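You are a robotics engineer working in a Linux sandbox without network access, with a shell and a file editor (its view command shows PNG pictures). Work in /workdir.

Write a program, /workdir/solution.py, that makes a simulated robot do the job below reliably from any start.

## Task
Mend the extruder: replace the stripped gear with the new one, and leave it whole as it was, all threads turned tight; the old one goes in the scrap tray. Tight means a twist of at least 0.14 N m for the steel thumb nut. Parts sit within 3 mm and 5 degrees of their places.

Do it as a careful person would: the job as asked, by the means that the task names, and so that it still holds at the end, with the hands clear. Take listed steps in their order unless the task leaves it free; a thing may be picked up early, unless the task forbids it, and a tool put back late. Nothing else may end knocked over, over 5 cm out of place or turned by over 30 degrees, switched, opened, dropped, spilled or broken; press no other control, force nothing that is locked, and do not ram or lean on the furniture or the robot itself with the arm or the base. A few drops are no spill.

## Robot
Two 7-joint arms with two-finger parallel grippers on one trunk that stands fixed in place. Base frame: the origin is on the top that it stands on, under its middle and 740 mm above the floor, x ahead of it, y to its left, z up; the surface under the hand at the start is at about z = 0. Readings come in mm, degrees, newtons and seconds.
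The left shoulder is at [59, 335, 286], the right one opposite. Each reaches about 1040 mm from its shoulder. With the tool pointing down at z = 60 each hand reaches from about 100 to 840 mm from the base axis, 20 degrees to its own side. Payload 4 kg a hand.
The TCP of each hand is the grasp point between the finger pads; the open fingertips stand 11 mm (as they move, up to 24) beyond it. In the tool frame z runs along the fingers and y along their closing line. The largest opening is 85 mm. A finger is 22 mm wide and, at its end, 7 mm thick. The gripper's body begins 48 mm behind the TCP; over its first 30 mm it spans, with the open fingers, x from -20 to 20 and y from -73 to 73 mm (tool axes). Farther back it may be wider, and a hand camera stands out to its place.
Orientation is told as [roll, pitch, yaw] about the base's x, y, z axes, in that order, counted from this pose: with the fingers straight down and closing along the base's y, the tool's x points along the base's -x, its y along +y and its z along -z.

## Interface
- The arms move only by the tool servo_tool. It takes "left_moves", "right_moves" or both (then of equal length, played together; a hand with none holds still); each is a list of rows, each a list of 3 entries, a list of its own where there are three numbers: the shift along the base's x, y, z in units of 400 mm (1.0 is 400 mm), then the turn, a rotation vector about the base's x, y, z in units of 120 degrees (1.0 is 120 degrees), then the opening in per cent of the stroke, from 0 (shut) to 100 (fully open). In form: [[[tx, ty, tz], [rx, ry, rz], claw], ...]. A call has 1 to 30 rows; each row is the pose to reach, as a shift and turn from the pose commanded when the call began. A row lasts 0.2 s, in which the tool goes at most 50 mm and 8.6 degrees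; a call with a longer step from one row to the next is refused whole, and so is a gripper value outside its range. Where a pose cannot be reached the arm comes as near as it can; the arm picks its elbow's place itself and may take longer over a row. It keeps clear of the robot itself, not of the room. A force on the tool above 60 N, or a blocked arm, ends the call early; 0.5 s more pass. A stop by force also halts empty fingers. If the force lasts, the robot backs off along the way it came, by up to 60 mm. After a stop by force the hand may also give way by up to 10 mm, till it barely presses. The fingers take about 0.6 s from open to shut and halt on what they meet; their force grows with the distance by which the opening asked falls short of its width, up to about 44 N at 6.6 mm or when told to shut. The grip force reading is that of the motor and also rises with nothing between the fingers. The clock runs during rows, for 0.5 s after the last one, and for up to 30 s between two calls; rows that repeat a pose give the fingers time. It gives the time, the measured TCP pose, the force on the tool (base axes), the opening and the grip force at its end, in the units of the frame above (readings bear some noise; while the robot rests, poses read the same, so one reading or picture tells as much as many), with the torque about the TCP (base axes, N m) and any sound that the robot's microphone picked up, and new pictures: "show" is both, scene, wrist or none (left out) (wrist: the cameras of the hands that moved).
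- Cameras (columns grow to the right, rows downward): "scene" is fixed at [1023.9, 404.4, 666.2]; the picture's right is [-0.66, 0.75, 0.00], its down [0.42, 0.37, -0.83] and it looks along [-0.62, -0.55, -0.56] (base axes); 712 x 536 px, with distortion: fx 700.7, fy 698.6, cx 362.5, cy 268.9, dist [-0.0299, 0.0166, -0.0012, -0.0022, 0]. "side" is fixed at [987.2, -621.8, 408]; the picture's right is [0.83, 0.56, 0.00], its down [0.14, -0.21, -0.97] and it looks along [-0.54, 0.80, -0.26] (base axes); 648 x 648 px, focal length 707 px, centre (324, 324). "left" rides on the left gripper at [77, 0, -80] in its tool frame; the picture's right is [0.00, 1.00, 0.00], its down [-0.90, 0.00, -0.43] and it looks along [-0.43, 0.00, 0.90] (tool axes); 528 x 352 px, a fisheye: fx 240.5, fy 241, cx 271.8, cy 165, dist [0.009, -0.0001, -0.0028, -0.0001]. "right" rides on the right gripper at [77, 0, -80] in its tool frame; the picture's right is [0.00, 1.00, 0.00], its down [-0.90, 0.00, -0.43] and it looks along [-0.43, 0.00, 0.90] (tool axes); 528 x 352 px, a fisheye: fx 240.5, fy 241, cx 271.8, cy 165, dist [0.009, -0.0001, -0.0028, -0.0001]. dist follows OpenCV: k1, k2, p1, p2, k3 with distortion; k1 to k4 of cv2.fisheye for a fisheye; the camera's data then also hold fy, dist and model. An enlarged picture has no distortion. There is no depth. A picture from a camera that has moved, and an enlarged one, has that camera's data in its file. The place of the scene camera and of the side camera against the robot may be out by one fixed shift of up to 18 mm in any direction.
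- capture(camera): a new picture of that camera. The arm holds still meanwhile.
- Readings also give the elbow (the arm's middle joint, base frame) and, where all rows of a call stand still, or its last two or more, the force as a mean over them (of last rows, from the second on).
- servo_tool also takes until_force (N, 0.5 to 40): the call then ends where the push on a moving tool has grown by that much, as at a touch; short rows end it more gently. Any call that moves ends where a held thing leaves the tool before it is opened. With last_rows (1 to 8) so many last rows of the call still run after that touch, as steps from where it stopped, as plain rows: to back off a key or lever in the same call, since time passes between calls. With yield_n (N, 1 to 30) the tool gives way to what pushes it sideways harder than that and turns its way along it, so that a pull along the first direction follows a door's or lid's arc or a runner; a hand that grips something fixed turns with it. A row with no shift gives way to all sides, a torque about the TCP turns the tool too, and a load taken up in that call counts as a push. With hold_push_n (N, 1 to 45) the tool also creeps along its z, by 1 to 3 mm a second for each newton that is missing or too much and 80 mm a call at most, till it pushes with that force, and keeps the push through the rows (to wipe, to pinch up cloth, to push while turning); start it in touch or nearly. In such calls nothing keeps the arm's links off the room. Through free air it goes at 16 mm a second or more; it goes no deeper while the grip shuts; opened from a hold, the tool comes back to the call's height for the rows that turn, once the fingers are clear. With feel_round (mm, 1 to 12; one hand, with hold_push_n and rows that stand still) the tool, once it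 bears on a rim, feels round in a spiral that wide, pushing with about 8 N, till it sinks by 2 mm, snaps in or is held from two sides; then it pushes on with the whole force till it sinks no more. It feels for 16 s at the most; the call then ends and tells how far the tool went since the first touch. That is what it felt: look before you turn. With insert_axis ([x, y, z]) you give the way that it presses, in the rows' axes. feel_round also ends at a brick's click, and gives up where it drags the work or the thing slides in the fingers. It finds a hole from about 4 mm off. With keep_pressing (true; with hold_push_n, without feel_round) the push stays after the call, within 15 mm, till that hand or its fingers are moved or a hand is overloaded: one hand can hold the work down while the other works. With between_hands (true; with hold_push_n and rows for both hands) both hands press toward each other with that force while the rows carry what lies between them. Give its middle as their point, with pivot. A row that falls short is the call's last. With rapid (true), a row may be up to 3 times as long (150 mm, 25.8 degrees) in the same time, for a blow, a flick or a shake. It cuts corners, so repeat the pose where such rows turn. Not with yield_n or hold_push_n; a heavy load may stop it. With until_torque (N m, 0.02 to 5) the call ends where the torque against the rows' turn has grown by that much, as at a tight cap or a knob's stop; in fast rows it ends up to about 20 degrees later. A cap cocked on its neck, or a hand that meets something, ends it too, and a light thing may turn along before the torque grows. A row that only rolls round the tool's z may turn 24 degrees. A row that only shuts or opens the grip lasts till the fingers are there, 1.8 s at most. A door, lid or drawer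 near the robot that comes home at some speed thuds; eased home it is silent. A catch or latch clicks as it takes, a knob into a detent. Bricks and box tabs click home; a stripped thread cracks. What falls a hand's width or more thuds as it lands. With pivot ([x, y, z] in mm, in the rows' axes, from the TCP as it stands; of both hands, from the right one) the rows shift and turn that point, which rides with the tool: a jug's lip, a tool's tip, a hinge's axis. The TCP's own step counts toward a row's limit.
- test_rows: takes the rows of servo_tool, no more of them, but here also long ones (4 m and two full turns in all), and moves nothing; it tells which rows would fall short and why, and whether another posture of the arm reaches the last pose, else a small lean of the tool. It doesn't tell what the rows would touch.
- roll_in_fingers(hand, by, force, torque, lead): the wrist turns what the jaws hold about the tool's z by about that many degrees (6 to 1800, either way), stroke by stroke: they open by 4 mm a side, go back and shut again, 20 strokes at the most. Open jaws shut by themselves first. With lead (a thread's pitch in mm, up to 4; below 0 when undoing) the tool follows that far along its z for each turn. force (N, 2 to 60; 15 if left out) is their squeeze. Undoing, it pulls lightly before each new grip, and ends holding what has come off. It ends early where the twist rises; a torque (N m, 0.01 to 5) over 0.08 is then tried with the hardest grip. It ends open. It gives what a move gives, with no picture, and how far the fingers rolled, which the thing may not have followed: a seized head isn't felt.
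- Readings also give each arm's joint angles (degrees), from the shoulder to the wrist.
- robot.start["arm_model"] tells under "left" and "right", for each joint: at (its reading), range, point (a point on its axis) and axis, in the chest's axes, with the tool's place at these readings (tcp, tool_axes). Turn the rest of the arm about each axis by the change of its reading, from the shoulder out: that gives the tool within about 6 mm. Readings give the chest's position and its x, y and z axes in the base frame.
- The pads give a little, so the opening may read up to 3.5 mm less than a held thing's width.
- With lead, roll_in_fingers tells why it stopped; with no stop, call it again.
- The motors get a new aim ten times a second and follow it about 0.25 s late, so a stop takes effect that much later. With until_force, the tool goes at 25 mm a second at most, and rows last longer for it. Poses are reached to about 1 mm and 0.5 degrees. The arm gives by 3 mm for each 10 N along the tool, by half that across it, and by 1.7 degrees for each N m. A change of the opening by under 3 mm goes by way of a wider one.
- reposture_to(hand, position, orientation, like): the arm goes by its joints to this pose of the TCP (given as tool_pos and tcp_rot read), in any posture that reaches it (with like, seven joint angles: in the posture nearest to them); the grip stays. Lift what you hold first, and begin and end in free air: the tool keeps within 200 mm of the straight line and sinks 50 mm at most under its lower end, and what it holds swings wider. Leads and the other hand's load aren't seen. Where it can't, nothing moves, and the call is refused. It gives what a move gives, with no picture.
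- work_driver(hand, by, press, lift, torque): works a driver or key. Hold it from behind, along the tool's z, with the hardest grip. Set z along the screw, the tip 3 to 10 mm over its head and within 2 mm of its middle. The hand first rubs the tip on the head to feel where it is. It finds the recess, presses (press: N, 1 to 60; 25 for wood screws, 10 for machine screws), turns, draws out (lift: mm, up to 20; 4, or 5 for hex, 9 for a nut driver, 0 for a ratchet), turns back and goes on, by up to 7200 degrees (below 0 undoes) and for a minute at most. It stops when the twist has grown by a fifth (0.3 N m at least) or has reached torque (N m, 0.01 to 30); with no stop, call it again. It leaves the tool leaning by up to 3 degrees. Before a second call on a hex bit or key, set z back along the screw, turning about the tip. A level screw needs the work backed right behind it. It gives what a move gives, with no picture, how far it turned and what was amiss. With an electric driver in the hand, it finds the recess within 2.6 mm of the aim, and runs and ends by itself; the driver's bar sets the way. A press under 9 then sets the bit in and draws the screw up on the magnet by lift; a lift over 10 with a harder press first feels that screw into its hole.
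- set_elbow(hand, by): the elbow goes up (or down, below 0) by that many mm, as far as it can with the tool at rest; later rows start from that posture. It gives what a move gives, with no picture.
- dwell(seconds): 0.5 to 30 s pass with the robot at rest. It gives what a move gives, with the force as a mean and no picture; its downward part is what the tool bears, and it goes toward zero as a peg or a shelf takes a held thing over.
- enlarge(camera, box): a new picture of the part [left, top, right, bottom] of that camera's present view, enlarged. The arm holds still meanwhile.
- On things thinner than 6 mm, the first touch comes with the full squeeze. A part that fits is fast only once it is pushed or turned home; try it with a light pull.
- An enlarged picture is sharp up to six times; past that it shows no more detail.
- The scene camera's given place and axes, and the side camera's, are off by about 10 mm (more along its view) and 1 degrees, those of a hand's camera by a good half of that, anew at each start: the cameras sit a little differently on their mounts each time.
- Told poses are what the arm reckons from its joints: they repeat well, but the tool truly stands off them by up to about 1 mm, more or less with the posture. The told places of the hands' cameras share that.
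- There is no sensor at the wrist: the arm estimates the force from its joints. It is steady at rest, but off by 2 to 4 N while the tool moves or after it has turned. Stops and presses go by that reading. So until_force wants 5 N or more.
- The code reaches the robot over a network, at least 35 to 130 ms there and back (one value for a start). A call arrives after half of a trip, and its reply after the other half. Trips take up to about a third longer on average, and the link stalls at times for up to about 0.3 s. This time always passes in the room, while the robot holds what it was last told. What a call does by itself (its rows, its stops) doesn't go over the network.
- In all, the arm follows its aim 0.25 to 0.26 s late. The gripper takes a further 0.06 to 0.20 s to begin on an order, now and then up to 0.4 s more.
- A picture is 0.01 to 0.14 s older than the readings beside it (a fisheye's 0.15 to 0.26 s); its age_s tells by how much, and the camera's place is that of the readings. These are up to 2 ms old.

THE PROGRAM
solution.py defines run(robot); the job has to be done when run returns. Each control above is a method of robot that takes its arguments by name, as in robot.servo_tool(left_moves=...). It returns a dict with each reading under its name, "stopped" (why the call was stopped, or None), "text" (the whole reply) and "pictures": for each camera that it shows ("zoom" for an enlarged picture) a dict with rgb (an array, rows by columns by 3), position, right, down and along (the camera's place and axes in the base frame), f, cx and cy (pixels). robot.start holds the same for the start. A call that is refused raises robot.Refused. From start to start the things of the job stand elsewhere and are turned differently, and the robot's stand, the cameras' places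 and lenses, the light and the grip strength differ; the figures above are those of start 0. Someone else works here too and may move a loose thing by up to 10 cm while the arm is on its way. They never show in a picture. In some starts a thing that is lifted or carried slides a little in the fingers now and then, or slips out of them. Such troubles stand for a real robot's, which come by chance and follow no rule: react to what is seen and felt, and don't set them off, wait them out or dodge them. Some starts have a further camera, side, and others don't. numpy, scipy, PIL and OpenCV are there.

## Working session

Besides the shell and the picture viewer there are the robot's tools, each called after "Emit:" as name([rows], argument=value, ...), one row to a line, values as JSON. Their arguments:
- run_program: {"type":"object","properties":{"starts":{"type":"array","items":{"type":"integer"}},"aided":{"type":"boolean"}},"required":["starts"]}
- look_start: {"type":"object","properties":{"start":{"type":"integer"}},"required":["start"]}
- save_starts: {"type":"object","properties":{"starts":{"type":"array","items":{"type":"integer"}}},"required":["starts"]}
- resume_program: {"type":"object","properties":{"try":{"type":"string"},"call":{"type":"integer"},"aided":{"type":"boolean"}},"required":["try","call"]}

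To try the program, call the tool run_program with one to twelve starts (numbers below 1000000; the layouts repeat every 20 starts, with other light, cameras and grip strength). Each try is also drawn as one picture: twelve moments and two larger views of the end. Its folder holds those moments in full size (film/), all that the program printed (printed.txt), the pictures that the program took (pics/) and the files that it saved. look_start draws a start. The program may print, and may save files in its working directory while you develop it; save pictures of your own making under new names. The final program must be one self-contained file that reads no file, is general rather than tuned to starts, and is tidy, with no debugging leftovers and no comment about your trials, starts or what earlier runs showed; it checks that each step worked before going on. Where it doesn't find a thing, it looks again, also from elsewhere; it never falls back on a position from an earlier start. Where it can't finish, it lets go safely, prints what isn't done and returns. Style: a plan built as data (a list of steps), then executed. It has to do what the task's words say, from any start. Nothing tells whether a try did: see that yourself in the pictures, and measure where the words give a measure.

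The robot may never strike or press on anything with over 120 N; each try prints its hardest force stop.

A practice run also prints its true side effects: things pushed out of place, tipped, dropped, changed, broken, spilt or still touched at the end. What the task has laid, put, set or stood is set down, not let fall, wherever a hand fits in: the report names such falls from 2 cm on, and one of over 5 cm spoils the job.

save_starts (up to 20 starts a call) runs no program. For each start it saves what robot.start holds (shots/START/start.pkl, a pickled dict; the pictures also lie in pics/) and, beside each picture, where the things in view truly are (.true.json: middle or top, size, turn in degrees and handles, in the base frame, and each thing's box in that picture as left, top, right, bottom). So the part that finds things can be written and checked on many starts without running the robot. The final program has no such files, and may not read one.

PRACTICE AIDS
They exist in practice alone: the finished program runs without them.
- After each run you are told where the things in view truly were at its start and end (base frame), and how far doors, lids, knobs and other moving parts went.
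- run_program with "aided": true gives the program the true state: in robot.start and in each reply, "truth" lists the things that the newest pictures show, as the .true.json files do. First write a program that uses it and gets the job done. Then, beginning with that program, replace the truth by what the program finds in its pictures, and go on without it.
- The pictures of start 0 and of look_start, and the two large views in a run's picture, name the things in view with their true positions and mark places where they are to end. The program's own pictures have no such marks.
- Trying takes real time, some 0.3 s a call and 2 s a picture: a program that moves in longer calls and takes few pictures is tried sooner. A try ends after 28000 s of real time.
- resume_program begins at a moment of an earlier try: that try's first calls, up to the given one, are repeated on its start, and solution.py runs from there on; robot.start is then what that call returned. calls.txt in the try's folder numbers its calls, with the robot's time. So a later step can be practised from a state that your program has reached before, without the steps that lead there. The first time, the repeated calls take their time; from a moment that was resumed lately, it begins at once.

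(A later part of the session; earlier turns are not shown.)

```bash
        askew = locate(view, shape, expected, changes, 0.8, [2, 0.3, 2, 0, 3, 1], pivot)
        fit = askew if askew.score > sunk.score + (0.25 if part.is_a(NUT) else 0.12) else sunk
        if fit.score < 0.7 * SEEN:
            raise Trouble(f"the {part.name} cannot be made out in the fingers")
        if np.abs(apply(fit.frame, hull(shape)) - apply(expected, hull(shape))).max() < 1.2:
            return False
        self.hold = inverse(view.tool) @ fit.frame
        return True

    def let_go(self):
        part = self.held
        part.frame = self.arm.tool @ self.hold
        self.arm.grip(part.lie.width + FINGER_ROOM)
        self.held = None
        self.arm.slide(self.arm.aim @ pose([0, 0, -top_of(part.lie.shape)]), 10)
        self.rise()

    def put_down(self, places, gap):
        """Set the held part down at the easiest of some poses, feeling the way over the last gap."""
        part, floor = self.held, places[0][2, 3]
        points = self.load_points(part.lie.width)
        tools = [self.arm.leaned(place @ inverse(self.hold), angle, place[:3, 3])
                 for angle in range(0, 30, 4) for place in places]
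        tools = [shifted(tool, [0, 0, floor - apply(tool, points)[:, 2].min()]) for tool in tools]
        number = self.easiest(tools, part.lie.width + FINGER_ROOM, self.solids(part))
        short = np.inf
        if number is not None:
            self.travel(tools[number])
            self.arm.move(shifted(tools[number], [0, 0, gap]), 25)
            short = self.feel(tools[number], 3, 4)
            self.check_held()
        if short > 10:
            self.felt.append(([disc(15, 0, 20)], pose(places[0][:3, 3])))
            raise Trouble(f"something is in the way of the {part.name}")
        self.let_go()
        part.frame = pose([*part.frame[:2, 3], floor], yaw_of(part.frame))

    def level_pose(self, place, hand_yaw):
        """The held part's pose, level at a place, for a yaw of the hand."""
        return pose(place, yaw_of(hand_pose(place, hand_yaw) @ self.hold))

    def free_place(self, lie, solids, arm):
        """The nearest pose on the board with room for a part, and for the hand across it."""
        outline, grip = hull(lie.body), lie.grip(WORK_YAW)
        points = np.vstack([outline, apply(grip, hand_points(lie.width + FINGER_ROOM))])
        middles = np.array([[*frame[:2, 3], BOARD_Z] for _, frame in solids])
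        offsets = sorted(grid(span(120, 10), span(210, 10), [BOARD_Z])[:, :3], key=np.linalg.norm)
        for room, yaw, offset in itertools.product((15, 10, 5), (0, 90, -90), offsets):
            place = pose(self.motor.frame[:3, 3] + offset, yaw)
            if (BOARD.distance(apply(inverse(self.motor.frame) @ place, outline)).max() < -5
                    and arm.reaches(at_height(place, CRUISE_Z + 20) @ grip) and not self.in_tray(place)
                    and clearance(middles, [(lie.body, place)]) > room + 10
                    and clearance(apply(place, points), solids) > room
                    and clearance(apply(place, points), self.leaflet()) > 4):
                return place
        raise Trouble("there is no free place on the board")

    def berth(self, part):
        """A free place for a part that leaves room for the larger ones still to come off."""
        solids = self.solids(part) + self.felt
        for larger in (self.parts["housing"], self.parts["cover"]):
            if larger.lie.width > part.upright.width and self.seated(larger):
                across = Prism(larger.lie.width / 2 + 22, 12, 1, 0, 30)
                solids.append((larger.lie.body + [across], self.free_place(larger.lie, solids, self.main)))
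        return self.free_place(part.upright, solids, self.helper if part.lie.righting == FLIP else self.arm)

    def change_hands(self, arm, place):
        """Stow the arm at work, and go on with the other one from above a place."""
        self.arm.stow()
        self.arm = arm
        arm.move(hand_pose([*place[:2], MEETING_Z], WORK_YAW))

    def turn_over(self, place):
        """Pass a part that is held by its underside to the other hand, which takes it by its top."""
        part, giver, taker = self.held, self.main, self.helper
        meeting = [*place[:2], MEETING_Z]
        self.travel(hand_pose(meeting, WORK_YAW))
        giver.move(hand_pose(meeting, WORK_YAW, [-90 * giver.side, 0, 0]))
        frame = giver.tool @ self.hold @ pose([0, 0, top_of(part.lie.shape)], axes=turn(FLIP))
        _, across, tips = apply(inverse(frame) @ giver.tool, [0, 0, fingertip(part.lie.width)])
        if part.lie.period:
            beside = pose([0, across - np.copysign(31, across), 1])
        else:
            beside = pose([0, 0, tips + 2.2 - part.upright.grip_z])
        tools = [frame @ beside @ part.upright.grip(yaw) for yaw, _, _ in part.upright.grips()[0]]
        tool = min(tools, key=lambda tool: abs(yaw_and_lean(tool)[0] - WORK_YAW))
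        taker.claw = part.upright.width + FINGER_ROOM
        taker.move(tool @ pose([0, 0, -90]))
        taker.move(tool @ pose([0, 0, -30]), 20)
        taker.slide(tool, 4, until_force=2 * TOUCH)
        taker.grip(0)
        if abs(taker.opening - part.upright.width) > 4:
            taker.grip(STROKE)
            taker.move(tool @ pose([0, 0, -90]), 20)
            taker.stow()
            raise Trouble(f"the other hand did not get the {part.name}")
        giver.grip(part.lie.width + FINGER_ROOM)
        part.lie, self.hold = part.upright, inverse(taker.tool) @ frame
        giver.move(giver.aim @ pose([0, 0, -90]), 20)
        self.change_hands(taker, place)

    def lay_aside(self, berth):
        """Set the held part down at a free place, so that it comes to lie upright."""
        place = berth[:3, 3]
        if self.held.lie.righting == FLIP:
            self.turn_over(place)
        righting = pose(axes=turn(self.held.lie.righting))
        yaws = WORK_YAW + yaw_of(berth) + np.arange(0, 360, 180 if self.held.upright.period else 30)
        self.put_down([self.level_pose(place, yaw) @ righting for yaw in yaws], 22)
        if self.arm is self.helper:
            self.change_hands(self.main, place)

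    def free_hand(self):
        """After trouble: set down what is still held, and bring the hand up."""
        part = self.held
        if part is not None:
            frame = self.arm.tool @ self.hold
            over_posts = apart(frame, self.seat_of(part)) < 3
            if not self.holding():
                floor = (THREAD_START_Z if part.is_a(NUT) else part.seat[2]) if over_posts else BOARD_Z
                self.held, part.fallen, part.frame = None, True, pose([*frame[:2, 3], floor], yaw_of(frame))
            elif over_posts and frame[2, 3] < part.post_top - 1:
                self.let_go()
            else:
                self.rise()
                self.lay_aside(self.berth(part))
        self.rise()
        if self.arm is self.helper:
            self.change_hands(self.main, self.motor.top())


E
python - <<'E'
from ed import *
between('f_job','class Job(Bench)','        stations = [(fit.frame','''class Job(Handler):
    """The steps of the repair. Each one checks its own outcome, and raises Trouble if that is not right."""

    def find_extruder(self):
        """Stow the helping hand, and calibrate the working hand's camera on the cover's label."""
        cover = self.parts["cover"]
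        picture = self.robot.capture(camera="scene")["pictures"]["scene"]
        likely = best_poses(View(picture, told_tool(picture)), COVER[:2], pose([560, 0, COVER_Z]),
                            grid(span(220, 4), span(400, 4), rz=span(85, 10)), 4, 4, everywhere=True)
        if (likely[0].frame[1, 3] > 140) != (self.main.hand == "left"):
            self.main, self.helper = self.helper, self.main
        self.helper.stow()
        self.arm, self.cruise_z = self.main, HIGH_Z
''')
sub('f_job','''        guess, _ = next(self.search(cover, stations), (None, None))
        if guess is None:
            raise Trouble("the extruder is not to be seen")
        guess = pose([*guess[:2, 3], COVER_Z], wrap(yaw_of(guess), 180))''','''        found, _ = next(self.search(cover, stations), (None, None))
        if found is None:
            raise Trouble("the extruder is not to be seen")
        guess = pose([*found.frame[:2, 3], COVER_Z], wrap(yaw_of(found.frame), 180))''')
between('f_job','    def find_extruder_top','    def stand_clear','''    def find_deck(self):
        """Measure the uppermost of cover, housing and motor, and let all that is built in follow it."""
        built = [part for part in self.parts.values() if self.seated(part)]
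        top = self.deck()[0]
        self.find(top)
        if abs(top.frame[2, 3] - top.seat[2]) > 3 or tilt_of(top.frame) > 3:
            top.frame = self.seat_of(top) if top is not self.motor else pose([*top.frame[:2, 3], 0], yaw_of(top.frame))
            raise Trouble(f"the {top.name} does not sit right")
        self.motor.frame = pose([*top.frame[:2, 3], 0], wrap(yaw_of(top.frame), 180))
        for part in built:
            part.frame = self.seat_of(part)

    def draw_off(self, part):
        """Lift the held part straight off its posts."""
        start = self.arm.aim
        lift = max(part.post_top + 4 - (start @ self.hold)[2, 3], 2)
        if self.arm.slide(shifted(start, [0, 0, lift]), 5, until_force=2 * TOUCH):
            self.check_held()
            self.arm.slide(start, 5, until_force=2 * TOUCH)
            raise Trouble(f"the {part.name} sticks")

    def unscrew(self, nut):
        """Run the nut up in long strokes; the last bit is rolled off with a light pull, which tells when it is free."""
        arm, width = self.arm, nut.lie.width
        for _ in range(int((THREAD_START_Z - nut.frame[2, 3] - 0.2) / LEAD)):
            arm.roll_to(YAW_LOW, claw=width + 9)
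            arm.roll_to(YAW_HIGH, LEAD, claw=width - 8)
        arm.roll_to(YAW_LOW + 25, claw=width + 9)
        for _ in range(3):
            arm.twist(by=-1080, force=25, lead=-PITCH)
            if self.holding():
                return arm.grip(0)
        raise Trouble(f"the {nut.name} does not come off")

    def take(self, part):
        """Get a measured part into the hand, from the extruder or wherever it lies. Tells whether it sits square."""
        built_in = part.lie is part.upright and self.on_posts(part, part.frame)
        square = self.pick(part)
        if built_in:
            if part.is_a(NUT):
                self.unscrew(part)
            self.draw_off(part)
        return square and not built_in

    def lies_ready(self, part):
        return part.lie is part.upright and part.frame[2, 3] < BOARD_Z + 1 and tilt_of(part.frame) < 3

    def take_off(self, part):
        """Bring a part from the extruder, or from wherever it has got to, to lie upright on the board."""
        if part is self.deck()[0]:
            self.find_deck()
        else:
            self.find(part)
        for _ in range(3):
            if not self.lies_ready(part):
                berth = self.berth(part)
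                self.take(part)
                self.lay_aside(berth)
                self.find(part)
        if not self.lies_ready(part):
            raise Trouble(f"the {part.name} does not lie right")
        part.fallen = False

    def scrap(self, gear):
        self.find(self.tray)
        self.find(gear)
        if gear.fallen or not self.in_tray(gear.frame):
            gear.fallen = False
            if gear.lie is not gear.upright:
                self.take_off(gear)
            self.take(gear)
            self.find(self.tray)
            inward = np.clip((inverse(self.tray.frame) @ self.motor.frame)[:2, 3] / 8, [-5, -12], [5, 12])
            place = apply(self.tray.frame, [*inward, TRAY_FLOOR])
            self.put_down([self.level_pose(place, yaw) for yaw in range(-270, 1, 15)], 28)
            self.find(self.tray)
            self.find(gear)
            if not self.in_tray(gear.frame):
                raise Trouble(f"the {gear.name} is not in the tray")

    def find_posts(self, part):
        """The pose in which a part fits on its posts, as they are seen now."""
        self.find_deck()
        shape = PIN_POST if part.is_a(GEAR) else STUD_POST
        guesses = [self.motor.frame @ pose([*post, 0]) for post in part.posts]
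        view = self.arm.look([apply(guess, [0, 0, part.post_top]) for guess in guesses], 12)
        changes, around = grid(span(3, 0.25), span(3, 0.25)), self.screens(self.motor)
        fits = [locate(view, shape, guess, changes, 0.4, [2, 2, 0, 0, 0, 0], around=around) for guess in guesses]
        places = [fit.frame[:2, 3] for fit in fits]
        seen, built = complex(*(places[-1] - places[0])), complex(*np.subtract(part.posts[-1], part.posts[0]))
        if min(fit.score for fit in fits) < 0.7 * SEEN or abs(abs(seen) - abs(built)) > 1.2:
            return self.seat_of(part)
        return pose([*np.mean(places, axis=0), part.seat[2]], np.angle(seen * built.conjugate(), deg=True))

    def fetch(self, part):
        """Get a part into the hand so that it sits square. Tells the pose in which it fits on its posts."""
        if part.fallen or not self.lies_ready(part):
            self.take_off(part)
        for _ in range(3):
            target = self.find_posts(part)
            self.find(part)
            if self.take(part):
                return target if part.lie.period else self.level_pose(target[:3, 3], WORK_YAW)
            self.lay_aside(self.berth(part))
        raise Trouble(f"the {part.name} cannot be taken squarely")

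    def lower_on(self, part, foot_z):
        """Fetch a part and lower it over its posts till it bears at a height. It stays in the fingers."""
        target = at_height(self.fetch(part), foot_z)
        self.travel(target @ inverse(self.hold))
        for nudge in NUDGES:
            goal = shifted(target, [*nudge, 0])
            over = at_height(goal, part.post_top + 8)
            self.arm.move(over @ inverse(self.hold), 15)
            if self.slid():
                if tilt_of(DOWN @ self.hold) > 3:
                    raise Trouble(f"the {part.name} has turned in the fingers")
                self.arm.move(over @ inverse(self.hold), 5)
            short = self.feel(goal @ inverse(self.hold), 3, 5)
            self.check_held()
            if -3 < short < 1.4:
                return
            self.draw_off(part)
        raise Trouble(f"the {part.name} does not go on")

    def gauge(self, part):
        """Measure a part's height on its posts by the parallax between two views. Tells whether it is on them."""
        guess = pose([*self.seat_of(part)[:2, 3], part.frame[2, 3]], yaw_of(part.frame))
        places, slopes = [], []
        for yaw in (-180, 0):
            self.stand_over(part.top(guess), yaw, 10)
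            view = self.look_at(part, guess, 8)
            fit = self.fit_near(view, part, guess, 7)
            if fit.score < (SURE if part.lie.period else SEEN):
                part.fallen = True
                return False
            sight = view.camera[:3, 3] - part.top(fit.frame)
            places.append(fit.frame[:3, 3])
            slopes.append(sight / sight[2])
        spread = slopes[0] - slopes[1]
        rise = (places[1] - places[0]) @ spread / (spread @ spread)
        part.frame = pose(np.mean(places, axis=0) + rise * np.mean(slopes, axis=0), yaw_of(fit.frame))
        part.fallen = not self.on_posts(part, part.frame)
        return not part.fallen

    def check_seat(self, part):
        if not (self.gauge(part) and self.seated(part)):
            raise Trouble(f"the {part.name} is not on its seat")

    def put_on(self, part):
        if not (self.on_posts(part, part.frame) and self.gauge(part) and self.seated(part)):
            self.lower_on(part, part.seat[2])
            self.let_go()
            self.check_seat(part)

    def screw_on(self, nut):
        """Run the nut down with a light grip that slips once it bears, and then tighten it by torque."""
        arm, width = self.arm, nut.upright.width
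        if self.on_posts(nut, nut.frame) and self.gauge(nut):
            foot = nut.frame[2, 3]
            self.pick(nut)
        else:
            foot = THREAD_START_Z
            self.lower_on(nut, foot)
        while foot > NUT_Z - 0.2:
            foot -= PITCH * (arm.yaw() - YAW_LOW) / 360
            arm.roll_to(YAW_LOW, max(foot, NUT_Z) - 0.5 - (arm.aim @ self.hold)[2, 3], claw=width - 4.5)
            self.hold = inverse(nut.lie.grip(0))
            arm.roll_to(YAW_HIGH, max(foot, NUT_Z) - (arm.aim @ self.hold)[2, 3], claw=width + 9)
        tight = 0
        for _ in range(6):
            tight = tight + 1 if "torque asked for" in arm.twist(by=720, torque=TIGHT_TORQUE, lead=PITCH) else 0
            if tight == 2:
                break
        self.let_go()
        self.check_seat(nut)
        if tight < 2:
            raise Trouble(f"the {nut.name} does not get tight")

''')
sub('f_job','''TIGHT_TORQUE = 0.3
''','''TIGHT_TORQUE = 0.3
NUDGES = ((0, 0), (0.9, 0), (-0.9, 0), (0, 0.9), (0, -0.9))
''')
s=open('src/z_dev.py').read()
s=s.replace('wrap_method(Bench,','wrap_method(Job,').replace("lambda s, r, dt, v, p, g, reach, **k: log('   fit', v.n, p.name, 'r%.0f' % reach, desc(r),","lambda s, r, dt, v, p, g, reach, *a, **k: log('   fit', v.n, p.name, 'r%.0f' % reach, desc(r), 'L%d' % p.lies.index(r.lie),")
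s=s.replace("log('  MEASURE', p.name, r,","log('  MEASURE', p.name, r, 'L%d' % p.lies.index(p.lie),").replace("'check_seat', lambda s, r, dt, p: log('  SEAT', p.name,","'gauge', lambda s, r, dt, p: log('  SEAT', p.name, r,")
s=s.replace("job.arm.__dict__.update(st['arm']);","job.arm.__dict__.update({k: st['arm'][k] for k in ('mount', 'picture_offset', 'claw')});")
open('src/z_dev.py','w').write(s)
E
cat > t17.py <<'E'
# offline: spot + recognise on the drop data
from t15 import *
import sys
D=list(drops())
class A: pass
ims=[];lab=[]
for i in [int(a) for a in sys.argv[1:]] or range(len(D)):
    run,W,d=D[i];t=d['truth']
    if t['centre'][2]<0: continue
    out=[];t0=time.time()
    b=bench(W[d['wide'][0]]);b.felt=[];p=b.parts[d['name']];p.fallen=True;b.held=None;p.frame=pose(d['place'])
    z=b.deck()[1] if t['foot_top_z'][0]>50 else 9
    c=pose([*t['centre'][:2],z])
    for n in d['wide']:
        view=mk(W[n]);place=np.r_[d['place'][:2],z]
        fits=[b.fit_near(view,p,fr,max(2.0,lie.shape[0].half_y/9),lie=lie) for lie in p.lies for fr in b.likenesses(view,p,lie,place,130,8)]
        fits=sorted([f for f in fits if f.score>.2 and not b.mistaken(view,p,f)],key=lambda f:-f.score)
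        good=[f for f in fits if apart(f.frame,c)<14];bad=[f for f in fits if apart(f.frame,c)>=14]
        out.append('w %s/%s'%('L%d %.2f'%(p.lies.index(good[0].lie),good[0].score) if good else '-','L%d %.2f'%(p.lies.index(bad[0].lie),bad[0].score) if bad else '-'))
    t1=time.time()
    for n in d['zoom']+d['close'][1:3]:
        view=mk(W[n]);f=b.recognise(view,p,Fit(shifted(c,[3,-2,0]),1,p.upright))
        out.append('| L%d %.2f t%.0f d%.0f z%.0f'%(p.lies.index(f.lie),f.score,tilt_of(f.frame),apart(f.frame,c),f.frame[2,3]))
    print(i,d['name'],t['tilt'],' '.join(out),'%.0fs %.0fs'%((t1-t0)/2,(time.time()-t1)/4),flush=True)
E
python t17.py
```

```text
0 first nut 0 w L0 0.72/L2 0.69 w L0 0.95/L2 0.65 | L0 0.73 t0 d1 z86 | L0 0.92 t0 d1 z86 | L0 0.79 t0 d1 z86 | L0 0.70 t0 d1 z86 6s 1s
1 first nut 180 w L0 0.65/L2 0.51 w L0 0.68/L2 0.71 | L1 0.57 t0 d2 z4 | L1 0.74 t0 d3 z-5 | L1 0.65 t0 d1 z8 | L0 0.46 t0 d2 z5 4s 1s
2 second nut 180 w L0 0.74/L1 0.71 w L0 0.83/L2 0.46 | L1 0.76 t0 d2 z-3 | L1 0.76 t0 d4 z-2 | L1 0.71 t0 d1 z8 | L1 0.69 t0 d1 z8 4s 0s
3 cover 72 w L0 0.31/L2 0.58 w L2 0.65/L2 0.79 | L2 0.78 t31 d42 z6 | L2 0.68 t0 d8 z7 | L2 0.82 t20 d5 z10 | L2 0.58 t33 d19 z15 2s 2s
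4 first nut 180 w L0 0.70/L2 0.38 w L0 0.86/L2 0.37 | L0 0.45 t0 d1 z7 | L0 0.63 t0 d1 z2 | L1 0.68 t0 d0 z1 | L1 0.52 t0 d1 z8 5s 1s
5 second nut 180 w -/L2 0.79 w -/L2 0.73 | L0 0.00 t0 d4 z9 | L2 0.41 t0 d15 z9 | L0 0.00 t0 d4 z9 | L0 0.00 t0 d4 z9 5s 1s
6 cover 90 w L2 0.42/L0 0.33 w -/L1 0.25 | L2 0.50 t33 d41 z16 | L2 0.59 t3 d27 z8 | L2 0.40 t32 d33 z18 | L2 0.67 t5 d27 z15 3s 2s
7 housing 180 w L1 0.95/L1 0.53 w L1 0.94/L1 0.55 | L1 0.95 t0 d1 z9 | L1 0.93 t0 d1 z9 | L1 0.96 t0 d1 z9 | L1 0.96 t0 d1 z9 4s 2s
8 old gear 126 w L1 0.68/L1 0.42 w L1 0.83/L0 0.22 | L1 0.51 t0 d6 z11 | L1 0.67 t0 d9 z16 | L1 0.55 t0 d6 z9 | L1 0.63 t0 d7 z8 4s 2s
9 new gear 14 w L0 0.47/L0 0.25 w L1 0.47/L0 0.29 | L0 0.90 t14 d2 z14 | L0 0.91 t14 d1 z14 | L0 0.85 t14 d1 z14 | L0 0.85 t14 d1 z14 3s 2s
10 first nut 180 w L0 0.81/L2 0.42 w L0 0.82/L2 0.42 | L1 0.72 t0 d0 z-5 | L1 0.72 t0 d4 z-4 | L1 0.63 t0 d0 z9 | L1 0.66 t0 d1 z7 5s 1s
11 second nut 180 w L0 0.78/L2 0.61 w L0 0.78/L2 0.43 | L1 0.74 t0 d3 z-4 | L1 0.73 t0 d1 z-4 | L1 0.70 t0 d1 z9 | L1 0.64 t0 d1 z9 5s 1s
12 cover 180 w L1 0.88/L2 0.71 w L1 0.92/L2 0.80 | L1 0.86 t0 d1 z9 | L1 0.90 t0 d1 z10 | L1 0.92 t0 d0 z9 | L1 0.94 t0 d0 z10 3s 2s
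13 old gear 7 w L0 0.49/L1 0.50 w L1 0.57/L1 0.43 | L0 0.72 t7 d2 z11 | L0 0.75 t7 d2 z12 | L0 0.76 t7 d1 z11 | L0 0.71 t7 d1 z11 4s 2s
14 new gear 0 w L0 0.77/L0 0.45 w L0 0.68/L0 0.41 | L0 0.86 t0 d0 z56 | L0 0.87 t0 d0 z55 | L0 0.83 t0 d0 z56 | L0 0.73 t0 d1 z56 4s 1s
15 first nut 180 w L0 0.84/L2 0.73 w L0 0.75/L2 0.65 | L1 0.63 t0 d2 z-4 | L1 0.76 t0 d4 z-1 | L1 0.62 t0 d3 z1 | L0 0.42 t0 d4 z8 6s 1s
17 cover 180 w -/L2 0.29 w L1 0.88/L2 0.67 | L0 0.00 t0 d4 z9 | L1 0.84 t2 d3 z14 | L1 0.86 t0 d0 z9 | L1 0.96 t0 d0 z9 3s 2s
18 housing 180 w L1 0.98/L1 0.55 w L1 0.96/L1 0.43 | L1 0.97 t0 d1 z9 | L1 0.93 t0 d1 z10 | L1 0.96 t0 d0 z9 | L1 0.97 t0 d1 z9 3s 2s
19 old gear 8 w L1 0.67/L0 0.25 w L0 0.61/L1 0.52 | L0 0.73 t8 d1 z11 | L0 0.87 t8 d3 z11 | L0 0.79 t8 d2 z12 | L0 0.71 t7 d2 z12 3s 2s
20 new gear 16 w L0 0.48/L0 0.32 w L0 0.51/L1 0.53 | L0 0.93 t16 d3 z14 | L0 0.89 t17 d4 z15 | L0 0.94 t16 d3 z15 | L0 0.95 t16 d3 z15 4s 2s
21 first nut 0 w L0 0.71/L2 0.66 w L0 0.94/L2 0.60 | L0 0.84 t0 d0 z90 | L0 0.94 t0 d1 z91 | L0 0.73 t0 d1 z90 | L0 0.69 t0 d0 z90 5s 1s
22 first nut 180 w L0 0.73/L2 0.79 w L0 0.72/L2 0.72 | L1 0.73 t0 d5 z-5 | L1 0.71 t0 d3 z-5 | L1 0.64 t0 d2 z-1 | L1 0.55 t0 d1 z1 5s 1s
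23 second nut 90 w -/L2 0.40 w -/L2 0.38 | L0 0.00 t0 d14 z9 | L2 0.42 t0 d18 z7 | L2 0.44 t0 d3 z2 | L2 0.47 t0 d4 z3 5s 1s
24 cover 171 w L1 0.69/L2 0.78 w L1 0.53/L2 0.53 | L1 0.88 t8 d1 z16 | L2 0.87 t20 d35 z9 | L1 0.89 t9 d2 z15 | L1 0.92 t8 d1 z16 3s 2s
25 housing 15 w L0 0.68/L2 0.83 w L0 0.76/L0 0.41 | L2 0.81 t15 d14 z12 | L2 0.61 t15 d19 z11 | L2 0.69 t30 d23 z18 | L0 0.76 t6 d4 z5 4s 2s
26 old gear 30 w L0 0.48/L1 0.52 w L1 0.69/L0 0.20 | L0 0.74 t31 d6 z17 | L0 0.51 t23 d5 z12 | L0 0.72 t30 d6 z17 | L0 0.73 t30 d6 z17 4s 2s
27 new gear 30 w -/L1 0.47 w -/L1 0.48 | L0 0.65 t30 d4 z10 | L0 0.67 t31 d6 z8 | L0 0.86 t30 d5 z9 | L0 0.87 t30 d5 z9 4s 2s
```

```bash
cd /workdir && wc -l src/*.py src_v1/*.py && cat build.py ed.py
```

```text
    87 src/a_head.py
   217 src/b_models.py
   263 src/c_vision.py
   112 src/d_arm.py
   466 src/e_bench.py
   286 src/f_job.py
    72 src/z_dev.py
    87 src_v1/a_head.py
   154 src_v1/b_models.py
   262 src_v1/c_vision.py
   103 src_v1/d_arm.py
   348 src_v1/e_bench.py
   264 src_v1/f_job.py
    72 src_v1/z_dev.py
  2793 total
import sys
# usage: build.py final | dev [until] [resume state]
src=''.join(open(f'/workdir/src/{f}.py').read() for f in ('a_head','b_models','c_vision','d_arm','e_bench','f_job'))
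if sys.argv[1]!='final':
    until=int(sys.argv[2]) if len(sys.argv)>2 else 99
    src+='\nUNTIL=%d\nRESUME=%r\n'%(until,sys.argv[3] if len(sys.argv)>3 and sys.argv[3]!='-' else None)+open('/workdir/src/z_dev.py').read()
    if len(sys.argv)>4: src+=open(sys.argv[4]).read()
compile(src,'s','exec');open('/workdir/solution.py','w').write(src);print(len(src.split('\n')),'lines')
def sub(p,a,b):
    p='/workdir/src/'+p+'.py';s=open(p).read();assert s.count(a)==1,(p,a,s.count(a));open(p,'w').write(s.replace(a,b))
def between(p,a,b,new):
    p='/workdir/src/'+p+'.py';s=open(p).read();i=s.index(a);j=s.index(b,i+1) if b else len(s);open(p,'w').write(s[:i]+new+s[j:])
```

```bash
cd /workdir && cat src/a_head.py src/b_models.py
```

```text
"""Mend the extruder: take it apart, swap the stripped gear for the new one, and build it up again.

One hand does the work. Its camera is first calibrated on the label of the cover. Parts are then
measured by fitting edge models to enlarged pictures: before each grip, in the fingers, and after
each step. Lengths are in mm, angles in degrees, and poses are 4 x 4 matrices in the base frame.
"""
import itertools
from dataclasses import dataclass, replace

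import cv2
import numpy as np
from scipy.optimize import least_squares
from scipy.spatial.transform import Rotation


# ---------------------------------------------------------------- geometry

def turn(vector):
    return Rotation.from_rotvec(vector, degrees=True).as_matrix()


def turn_vector(matrix):
    return Rotation.from_matrix(matrix[:3, :3]).as_rotvec(degrees=True)


def pose(place=(0, 0, 0), yaw=0.0, axes=None):
    result = np.eye(4)
    result[:3, :3] = turn([0, 0, yaw]) if axes is None else axes
    result[:3, 3] = place
    return result


def apply(frame, points):
    return np.asarray(points, float) @ frame[:3, :3].T + frame[:3, 3]


def inverse(frame):
    return np.linalg.inv(frame)


def shifted(frame, shift):
    return pose(shift) @ frame


def at_height(frame, z):
    return shifted(frame, [0, 0, z - frame[2, 3]])


def yaw_of(frame):
    return np.degrees(np.arctan2(-frame[0, 1], frame[1, 1]))


def tilt_of(frame):
    return np.degrees(np.arccos(np.clip(frame[2, 2], -1, 1)))


def wrap(angle, period=360.0):
    return (angle + period / 2) % period - period / 2


def apart(a, b):
    """Level distance between two poses."""
    return np.linalg.norm(a[:2, 3] - b[:2, 3])


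def unit(vectors):
    return vectors / (np.linalg.norm(vectors, axis=-1, keepdims=True) + 1e-9)


def span(reach, step):
    count = int(round(reach / step))
    return np.arange(-count, count + 1) * float(step)


def grid(x=(0,), y=(0,), z=(0,), rx=(0,), ry=(0,), rz=(0,)):
    return np.stack(np.meshgrid(x, y, z, rx, ry, rz, indexing="ij"), -1).reshape(-1, 6).astype(float)


def varied(frame, changes, pivot):
    """The pose shifted and turned by each row of changes, in the axes of pivot and about its origin."""
    changes = np.asarray(changes, float)
    steps = np.tile(np.eye(4), changes.shape[:-1] + (1, 1))
    steps[..., :3, :3] = turn(changes[..., 3:])
    steps[..., :3, 3] = changes[..., :3]
    return pivot @ steps @ (inverse(pivot) @ frame)


# ---------------------------------------------------------------- shapes

@dataclass
class Prism:
    """An upright prism on a rectangle with round corners. Without height it is a mark or a hole's rim."""
    half_x: float
    half_y: float
    corner: float
    low: float
    high: float
    x: float = 0.0
    y: float = 0.0
    teeth: int = 0
    tooth: tuple = ()           # a tooth's corners: share of the pitch, and height over the outline
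    sides: bool = False
    weight: float = 1.0
    frame: np.ndarray = None    # its pose, if it is not upright

    def distance(self, points):
        """Signed distance of points from the solid."""
        if self.frame is not None:
            points = apply(inverse(self.frame), points)
        dx = np.abs(points[..., 0] - self.x) - self.half_x + self.corner
        dy = np.abs(points[..., 1] - self.y) - self.half_y + self.corner
        level = np.hypot(np.maximum(dx, 0), np.maximum(dy, 0)) + np.minimum(np.maximum(dx, dy), 0) - self.corner
        upright = np.maximum(self.low - points[..., 2], points[..., 2] - self.high)
        return np.hypot(np.maximum(level, 0), np.maximum(upright, 0)) + np.minimum(np.maximum(level, upright), 0)

    def placed(self, points, tangents):
        frame = np.eye(4) if self.frame is None else self.frame
        return apply(frame, points), tangents @ frame[:3, :3].T

    def outline(self, z, fine=True):
        """Evenly spaced points round the outline at a height, and their tangents."""
        if self.teeth and fine:
            phase, height = np.transpose(self.tooth)
            radius = np.tile(self.half_x + height, self.teeth)
            angle = (np.arange(self.teeth)[:, None] + phase).ravel() * 2 * np.pi / self.teeth
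            corners = np.c_[radius * np.cos(angle), radius * np.sin(angle)]
        else:
            angle = np.radians((np.arange(4)[:, None] * 90 + np.linspace(0.01, 89.99, 24)).ravel())
            rays = np.c_[np.cos(angle), np.sin(angle)]
            ring = rays * self.corner + np.sign(rays) * [self.half_x - self.corner, self.half_y - self.corner]
            ring = np.vstack([ring, ring[:1]])
            along = np.r_[0, np.cumsum(np.linalg.norm(np.diff(ring, axis=0), axis=1))]
            stops = np.linspace(0, along[-1], int(20 + along[-1] / 3), endpoint=False)
            stops = (stops[:, None] + [0.0, 0.1]).ravel()
            corners = np.c_[np.interp(stops, along, ring[:, 0]), np.interp(stops, along, ring[:, 1])]
        corners = np.c_[corners + [self.x, self.y], np.full(len(corners), z)]
        following = np.roll(corners, -1, axis=0)
        every = 1 if self.teeth and fine else 2
        return self.placed(((corners + following) / 2)[::every], unit(following - corners)[::every])

    def edges(self, eye, fine):
        """The upper rim, or both rims if it is not upright, and, if asked for, the side lines of a round prism."""
        lines = [self.outline(self.high, fine)]
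        if self.frame is not None:
            lines.append(self.outline(self.low, fine))
            eye = apply(inverse(self.frame), eye)
        if self.sides:
            across = unit(np.array([eye[1] - self.y, self.x - eye[0], 0])) * self.half_x
            axis = np.array([[self.x, self.y, z] for z in np.arange(self.high - 1.5, self.low, -1.5)])
            lines += [self.placed(axis + side, np.tile([0, 0, 1.0], (len(axis), 1))) for side in (across, -across)]
        return [np.vstack(column) for column in zip(*lines)]


def disc(radius, low, high, x=0.0, y=0.0, **options):
    return Prism(radius, radius, radius, low, high, x, y, **options)


def moved(shape, x, y):
    return [replace(prism, x=prism.x + x, y=prism.y + y) for prism in shape]


def hull(shape):
    return np.vstack([prism.outline(z, False)[0] for prism in shape for z in (prism.low, prism.high)])


def top_of(shape):
    return max(prism.high if prism.frame is None else hull([prism])[:, 2].max() for prism in shape)


def tipped(shape, vector, middle):
    """A shape turned about a point of its axis, which comes over the origin, and set on the ground."""
    frame = pose(axes=turn(vector)) @ pose([0, 0, -middle])
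    frame = shifted(frame, [0, 0, -apply(frame, hull(shape))[:, 2].min()])
    return [replace(prism, frame=frame) for prism in shape]


def clearance(points, solids):
    """The least distance of points from any of the (shape, pose) pairs."""
    local = [(shape, apply(inverse(frame), points)) for shape, frame in solids]
    return min(prism.distance(near).min() for shape, near in local for prism in shape)


BOARD_Z = 9.0
TRAY_FLOOR = 4.0
PLATE_Z = 55.0
GEAR_Z = 56.7
COVER_Z = 77.0
NUT_Z = 86.0
THREAD_START_Z = 91.0
PIN_TOP = 73.8
STUD_TOP = 93.0
PITCH = 0.8
PIN = (0.0, 12.0)
STUDS = ((14.0, -39.0), (-14.0, 39.0))

# Edges as the camera sees them. A part's origin is the middle of its foot; the motor's lies on the table.
GEAR_TEETH = dict(teeth=40, tooth=((-0.36, -1.0), (-0.14, 0.8), (0.14, 0.8), (0.36, -1.0)))
KNURL = dict(teeth=24, tooth=((0, 0.42), (0.25, 0), (0.5, -0.42), (0.75, 0)))
LABEL = [Prism(6.07, 22.07, 0.1, 9.2, 9.2, weight=1.5)]
COVER = [Prism(21, 47, 6, 0, 9)] + LABEL + [disc(3.25, 9, 9, x, y) for x, y in STUDS]
COVER_UNDERSIDE = COVER[:1] + [disc(3.2, 9, 9, -x, y) for x, y in STUDS]
HOUSING = ([Prism(26, 48, 5, 0, 22), disc(8.05, 22, 22, *PIN, weight=1.5)]
           + [disc(3.25, 22, 22, x, y) for x, y in STUDS])
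HOUSING_UNDERSIDE = HOUSING[:1] + [Prism(19.4, 24.4, 1, 22, 22, y=7)] + [disc(3.15, 22, 22, -x, y) for x, y in STUDS]
GEAR = [disc(16.25, 0, 5, **GEAR_TEETH), disc(6.42, 5, 18.5), disc(2.38, 18.5, 18.5, weight=1.5)]
GEAR_SIDE = [disc(16.3, 0, 5, sides=True, weight=0.6), disc(6.5, 5, 18.5, sides=True), disc(2.33, 0, 0)]
NUT = [disc(10.2, 4, 13), disc(3.42, 13, 13, weight=2.0)]
NUT_UNDERSIDE = [disc(10.5, 0, 9, **KNURL), disc(5.75, 9, 13, weight=1.5), disc(2.82, 13, 13, weight=1.5)]
NUT_SIDE = [disc(10.8, 4, 13, sides=True), disc(5.6, 0, 4, sides=True)]
TRAY = [Prism(40, 50, 1, 22, 22), Prism(37, 47, 1, 22, 22)]
PIN_POST = [disc(2.05, 56.3, PIN_TOP - 1.5, sides=True), disc(1.15, PIN_TOP, PIN_TOP), disc(5.05, PLATE_Z, 56.3)]
STUD_POST = [disc(2.47, COVER_Z, STUD_TOP - 1, sides=True), disc(1.57, STUD_TOP, STUD_TOP, weight=1.5)]
MOTOR = ([Prism(29, 49, 5, 52, 54.2, weight=1.5)] + moved(PIN_POST, *PIN)
         + [prism for stud in STUDS for prism in moved(STUD_POST, *stud)])

# Solids that the hand keeps clear of.
BOARD = Prism(140, 230, 1, -500, 500)
MOTOR_BODY = ([Prism(30, 50, 3, 0, PLATE_Z), Prism(40, 40, 1, 0, 15, y=-10), disc(5.5, 0, 63, y=-10)]
              + [disc(2.5, 0, STUD_TOP, *stud) for stud in STUDS])
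TRAY_BODY = [wall for side in (-1, 1)
             for wall in (Prism(40, 2, 1, 0, 22, y=48 * side), Prism(2, 50, 1, 0, 22, x=38 * side))]
LEAFLET_X = -165.0
LEAFLET_BODY = [Prism(100, 260, 1, 0, z + 25, x=-260 - z / 2) for z in range(0, 200, 25)]


@dataclass(eq=False)
class Lie:
    """A way in which a part can rest."""
    shape: list
    body: list
    period: float = 0.0             # it looks the same after this turn; 0 if round
    width: float = 0.0              # across the grip
    grip_z: float = 0.0             # the fingertips' height over its foot
    righting: tuple = (0, 0, 0)     # a turn after which it settles upright

    def grip(self, yaw, pitch=0.0, offset=0.0):
        """The tool's pose on the part."""
        tips = pose([0, offset, self.grip_z + 11 * abs(np.sin(np.radians(pitch)))], yaw)
        return tips @ pose(axes=turn([0, pitch, 0])) @ DOWN @ pose([0, 0, -fingertip(self.width)])

    def grips(self):
        """Lists of (yaw, pitch, offset) at which the hand may take the part, the best list first."""
        if self.righting[0]:
            return [[(90 * side, self.righting[0] / 2 * side, 0) for side in (-1, 1)]]
        pitches = (0, -8, 8, -16, 16, -24, 24, -32, 32)
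        if self.period == 0:
            return [[(yaw, pitch, 0) for pitch in pitches for yaw in range(0, 360, 15)]]
        return [[(yaw, pitch, offset) for pitch in pitches for yaw in (-90, 90) for offset in offsets]
                for offsets in ((0,), (-18, 18), (-34, 34))]


FLIP = (0, 180, 0)


@dataclass(eq=False)
class Part:
    name: str
    lies: list                  # the first one is upright
    seat: tuple = None          # its place on the motor
    posts: tuple = ()           # the posts that it goes over
    post_top: float = STUD_TOP
    depth_error: float = 1.6    # how far out one view may be on its height
    lie: Lie = None             # how and
    frame: np.ndarray = None    # where it was last seen
    fallen: bool = False        # whether it may lie in any way

    def __post_init__(self):
        self.lie = self.upright = self.lies[0]

    def top(self, frame=None):
        return apply(self.frame if frame is None else frame, [0, 0, top_of(self.lie.shape)])

    def is_a(self, shape):
        return self.upright.shape is shape


def plate_lies(shape, underside, body, period, grip_z):
    width, thickness = 2 * body[0].half_x, body[0].high
    on_edge = [tipped(prisms, [0, 90, 0], thickness / 2) for prisms in (shape, body)]
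    return [Lie(shape, body, period, width, grip_z),
            Lie(underside, body, period, width, grip_z, FLIP),
            Lie(*on_edge, 360, thickness, width - 18, (0, -28, 0))]


def list_parts():
    keeled_gear, rolled_nut = tipped(GEAR_SIDE, [126, 0, 0], 2.5), tipped(NUT_SIDE, [90, 0, 0], 8.5)
    gear = [Lie(GEAR, [disc(17, 0, 5), disc(6.5, 0, 18.5)], 0, 13, 6.8),
            Lie(keeled_gear, keeled_gear, 360, 33, 2, (-72, 0, 0))]
    nut = [Lie(NUT, [disc(11, 0, 13)], 0, 22, 1.8),
           Lie(NUT_UNDERSIDE, [disc(11, 0, 13)], 0, 11.5, 9.2, FLIP),
           Lie(rolled_nut, rolled_nut, 360, 22, 1, (-72, 0, 0))]
    housing = plate_lies(HOUSING, HOUSING_UNDERSIDE, [Prism(26, 59, 5, 0, 22)], 360, 4.0)
    cover = plate_lies(COVER, COVER_UNDERSIDE, COVER[:1], 180, 1.6)
    parts = [Part("motor", [Lie(MOTOR, MOTOR_BODY, 360)], (0, 0, 0), depth_error=9),
             Part("old gear", gear, (*PIN, GEAR_Z), (PIN,), PIN_TOP, depth_error=4),
             Part("new gear", gear, (*PIN, GEAR_Z), (PIN,), PIN_TOP, depth_error=4),
             Part("housing", housing, (0, 0, PLATE_Z), STUDS),
             Part("cover", cover, (0, 0, COVER_Z), STUDS),
             Part("first nut", nut, (*STUDS[0], NUT_Z), STUDS[:1], depth_error=9),
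             Part("second nut", nut, (*STUDS[1], NUT_Z), STUDS[1:], depth_error=9),
             Part("tray", [Lie(TRAY, TRAY_BODY, 180)], depth_error=4)]
    return {part.name: part for part in parts}
```

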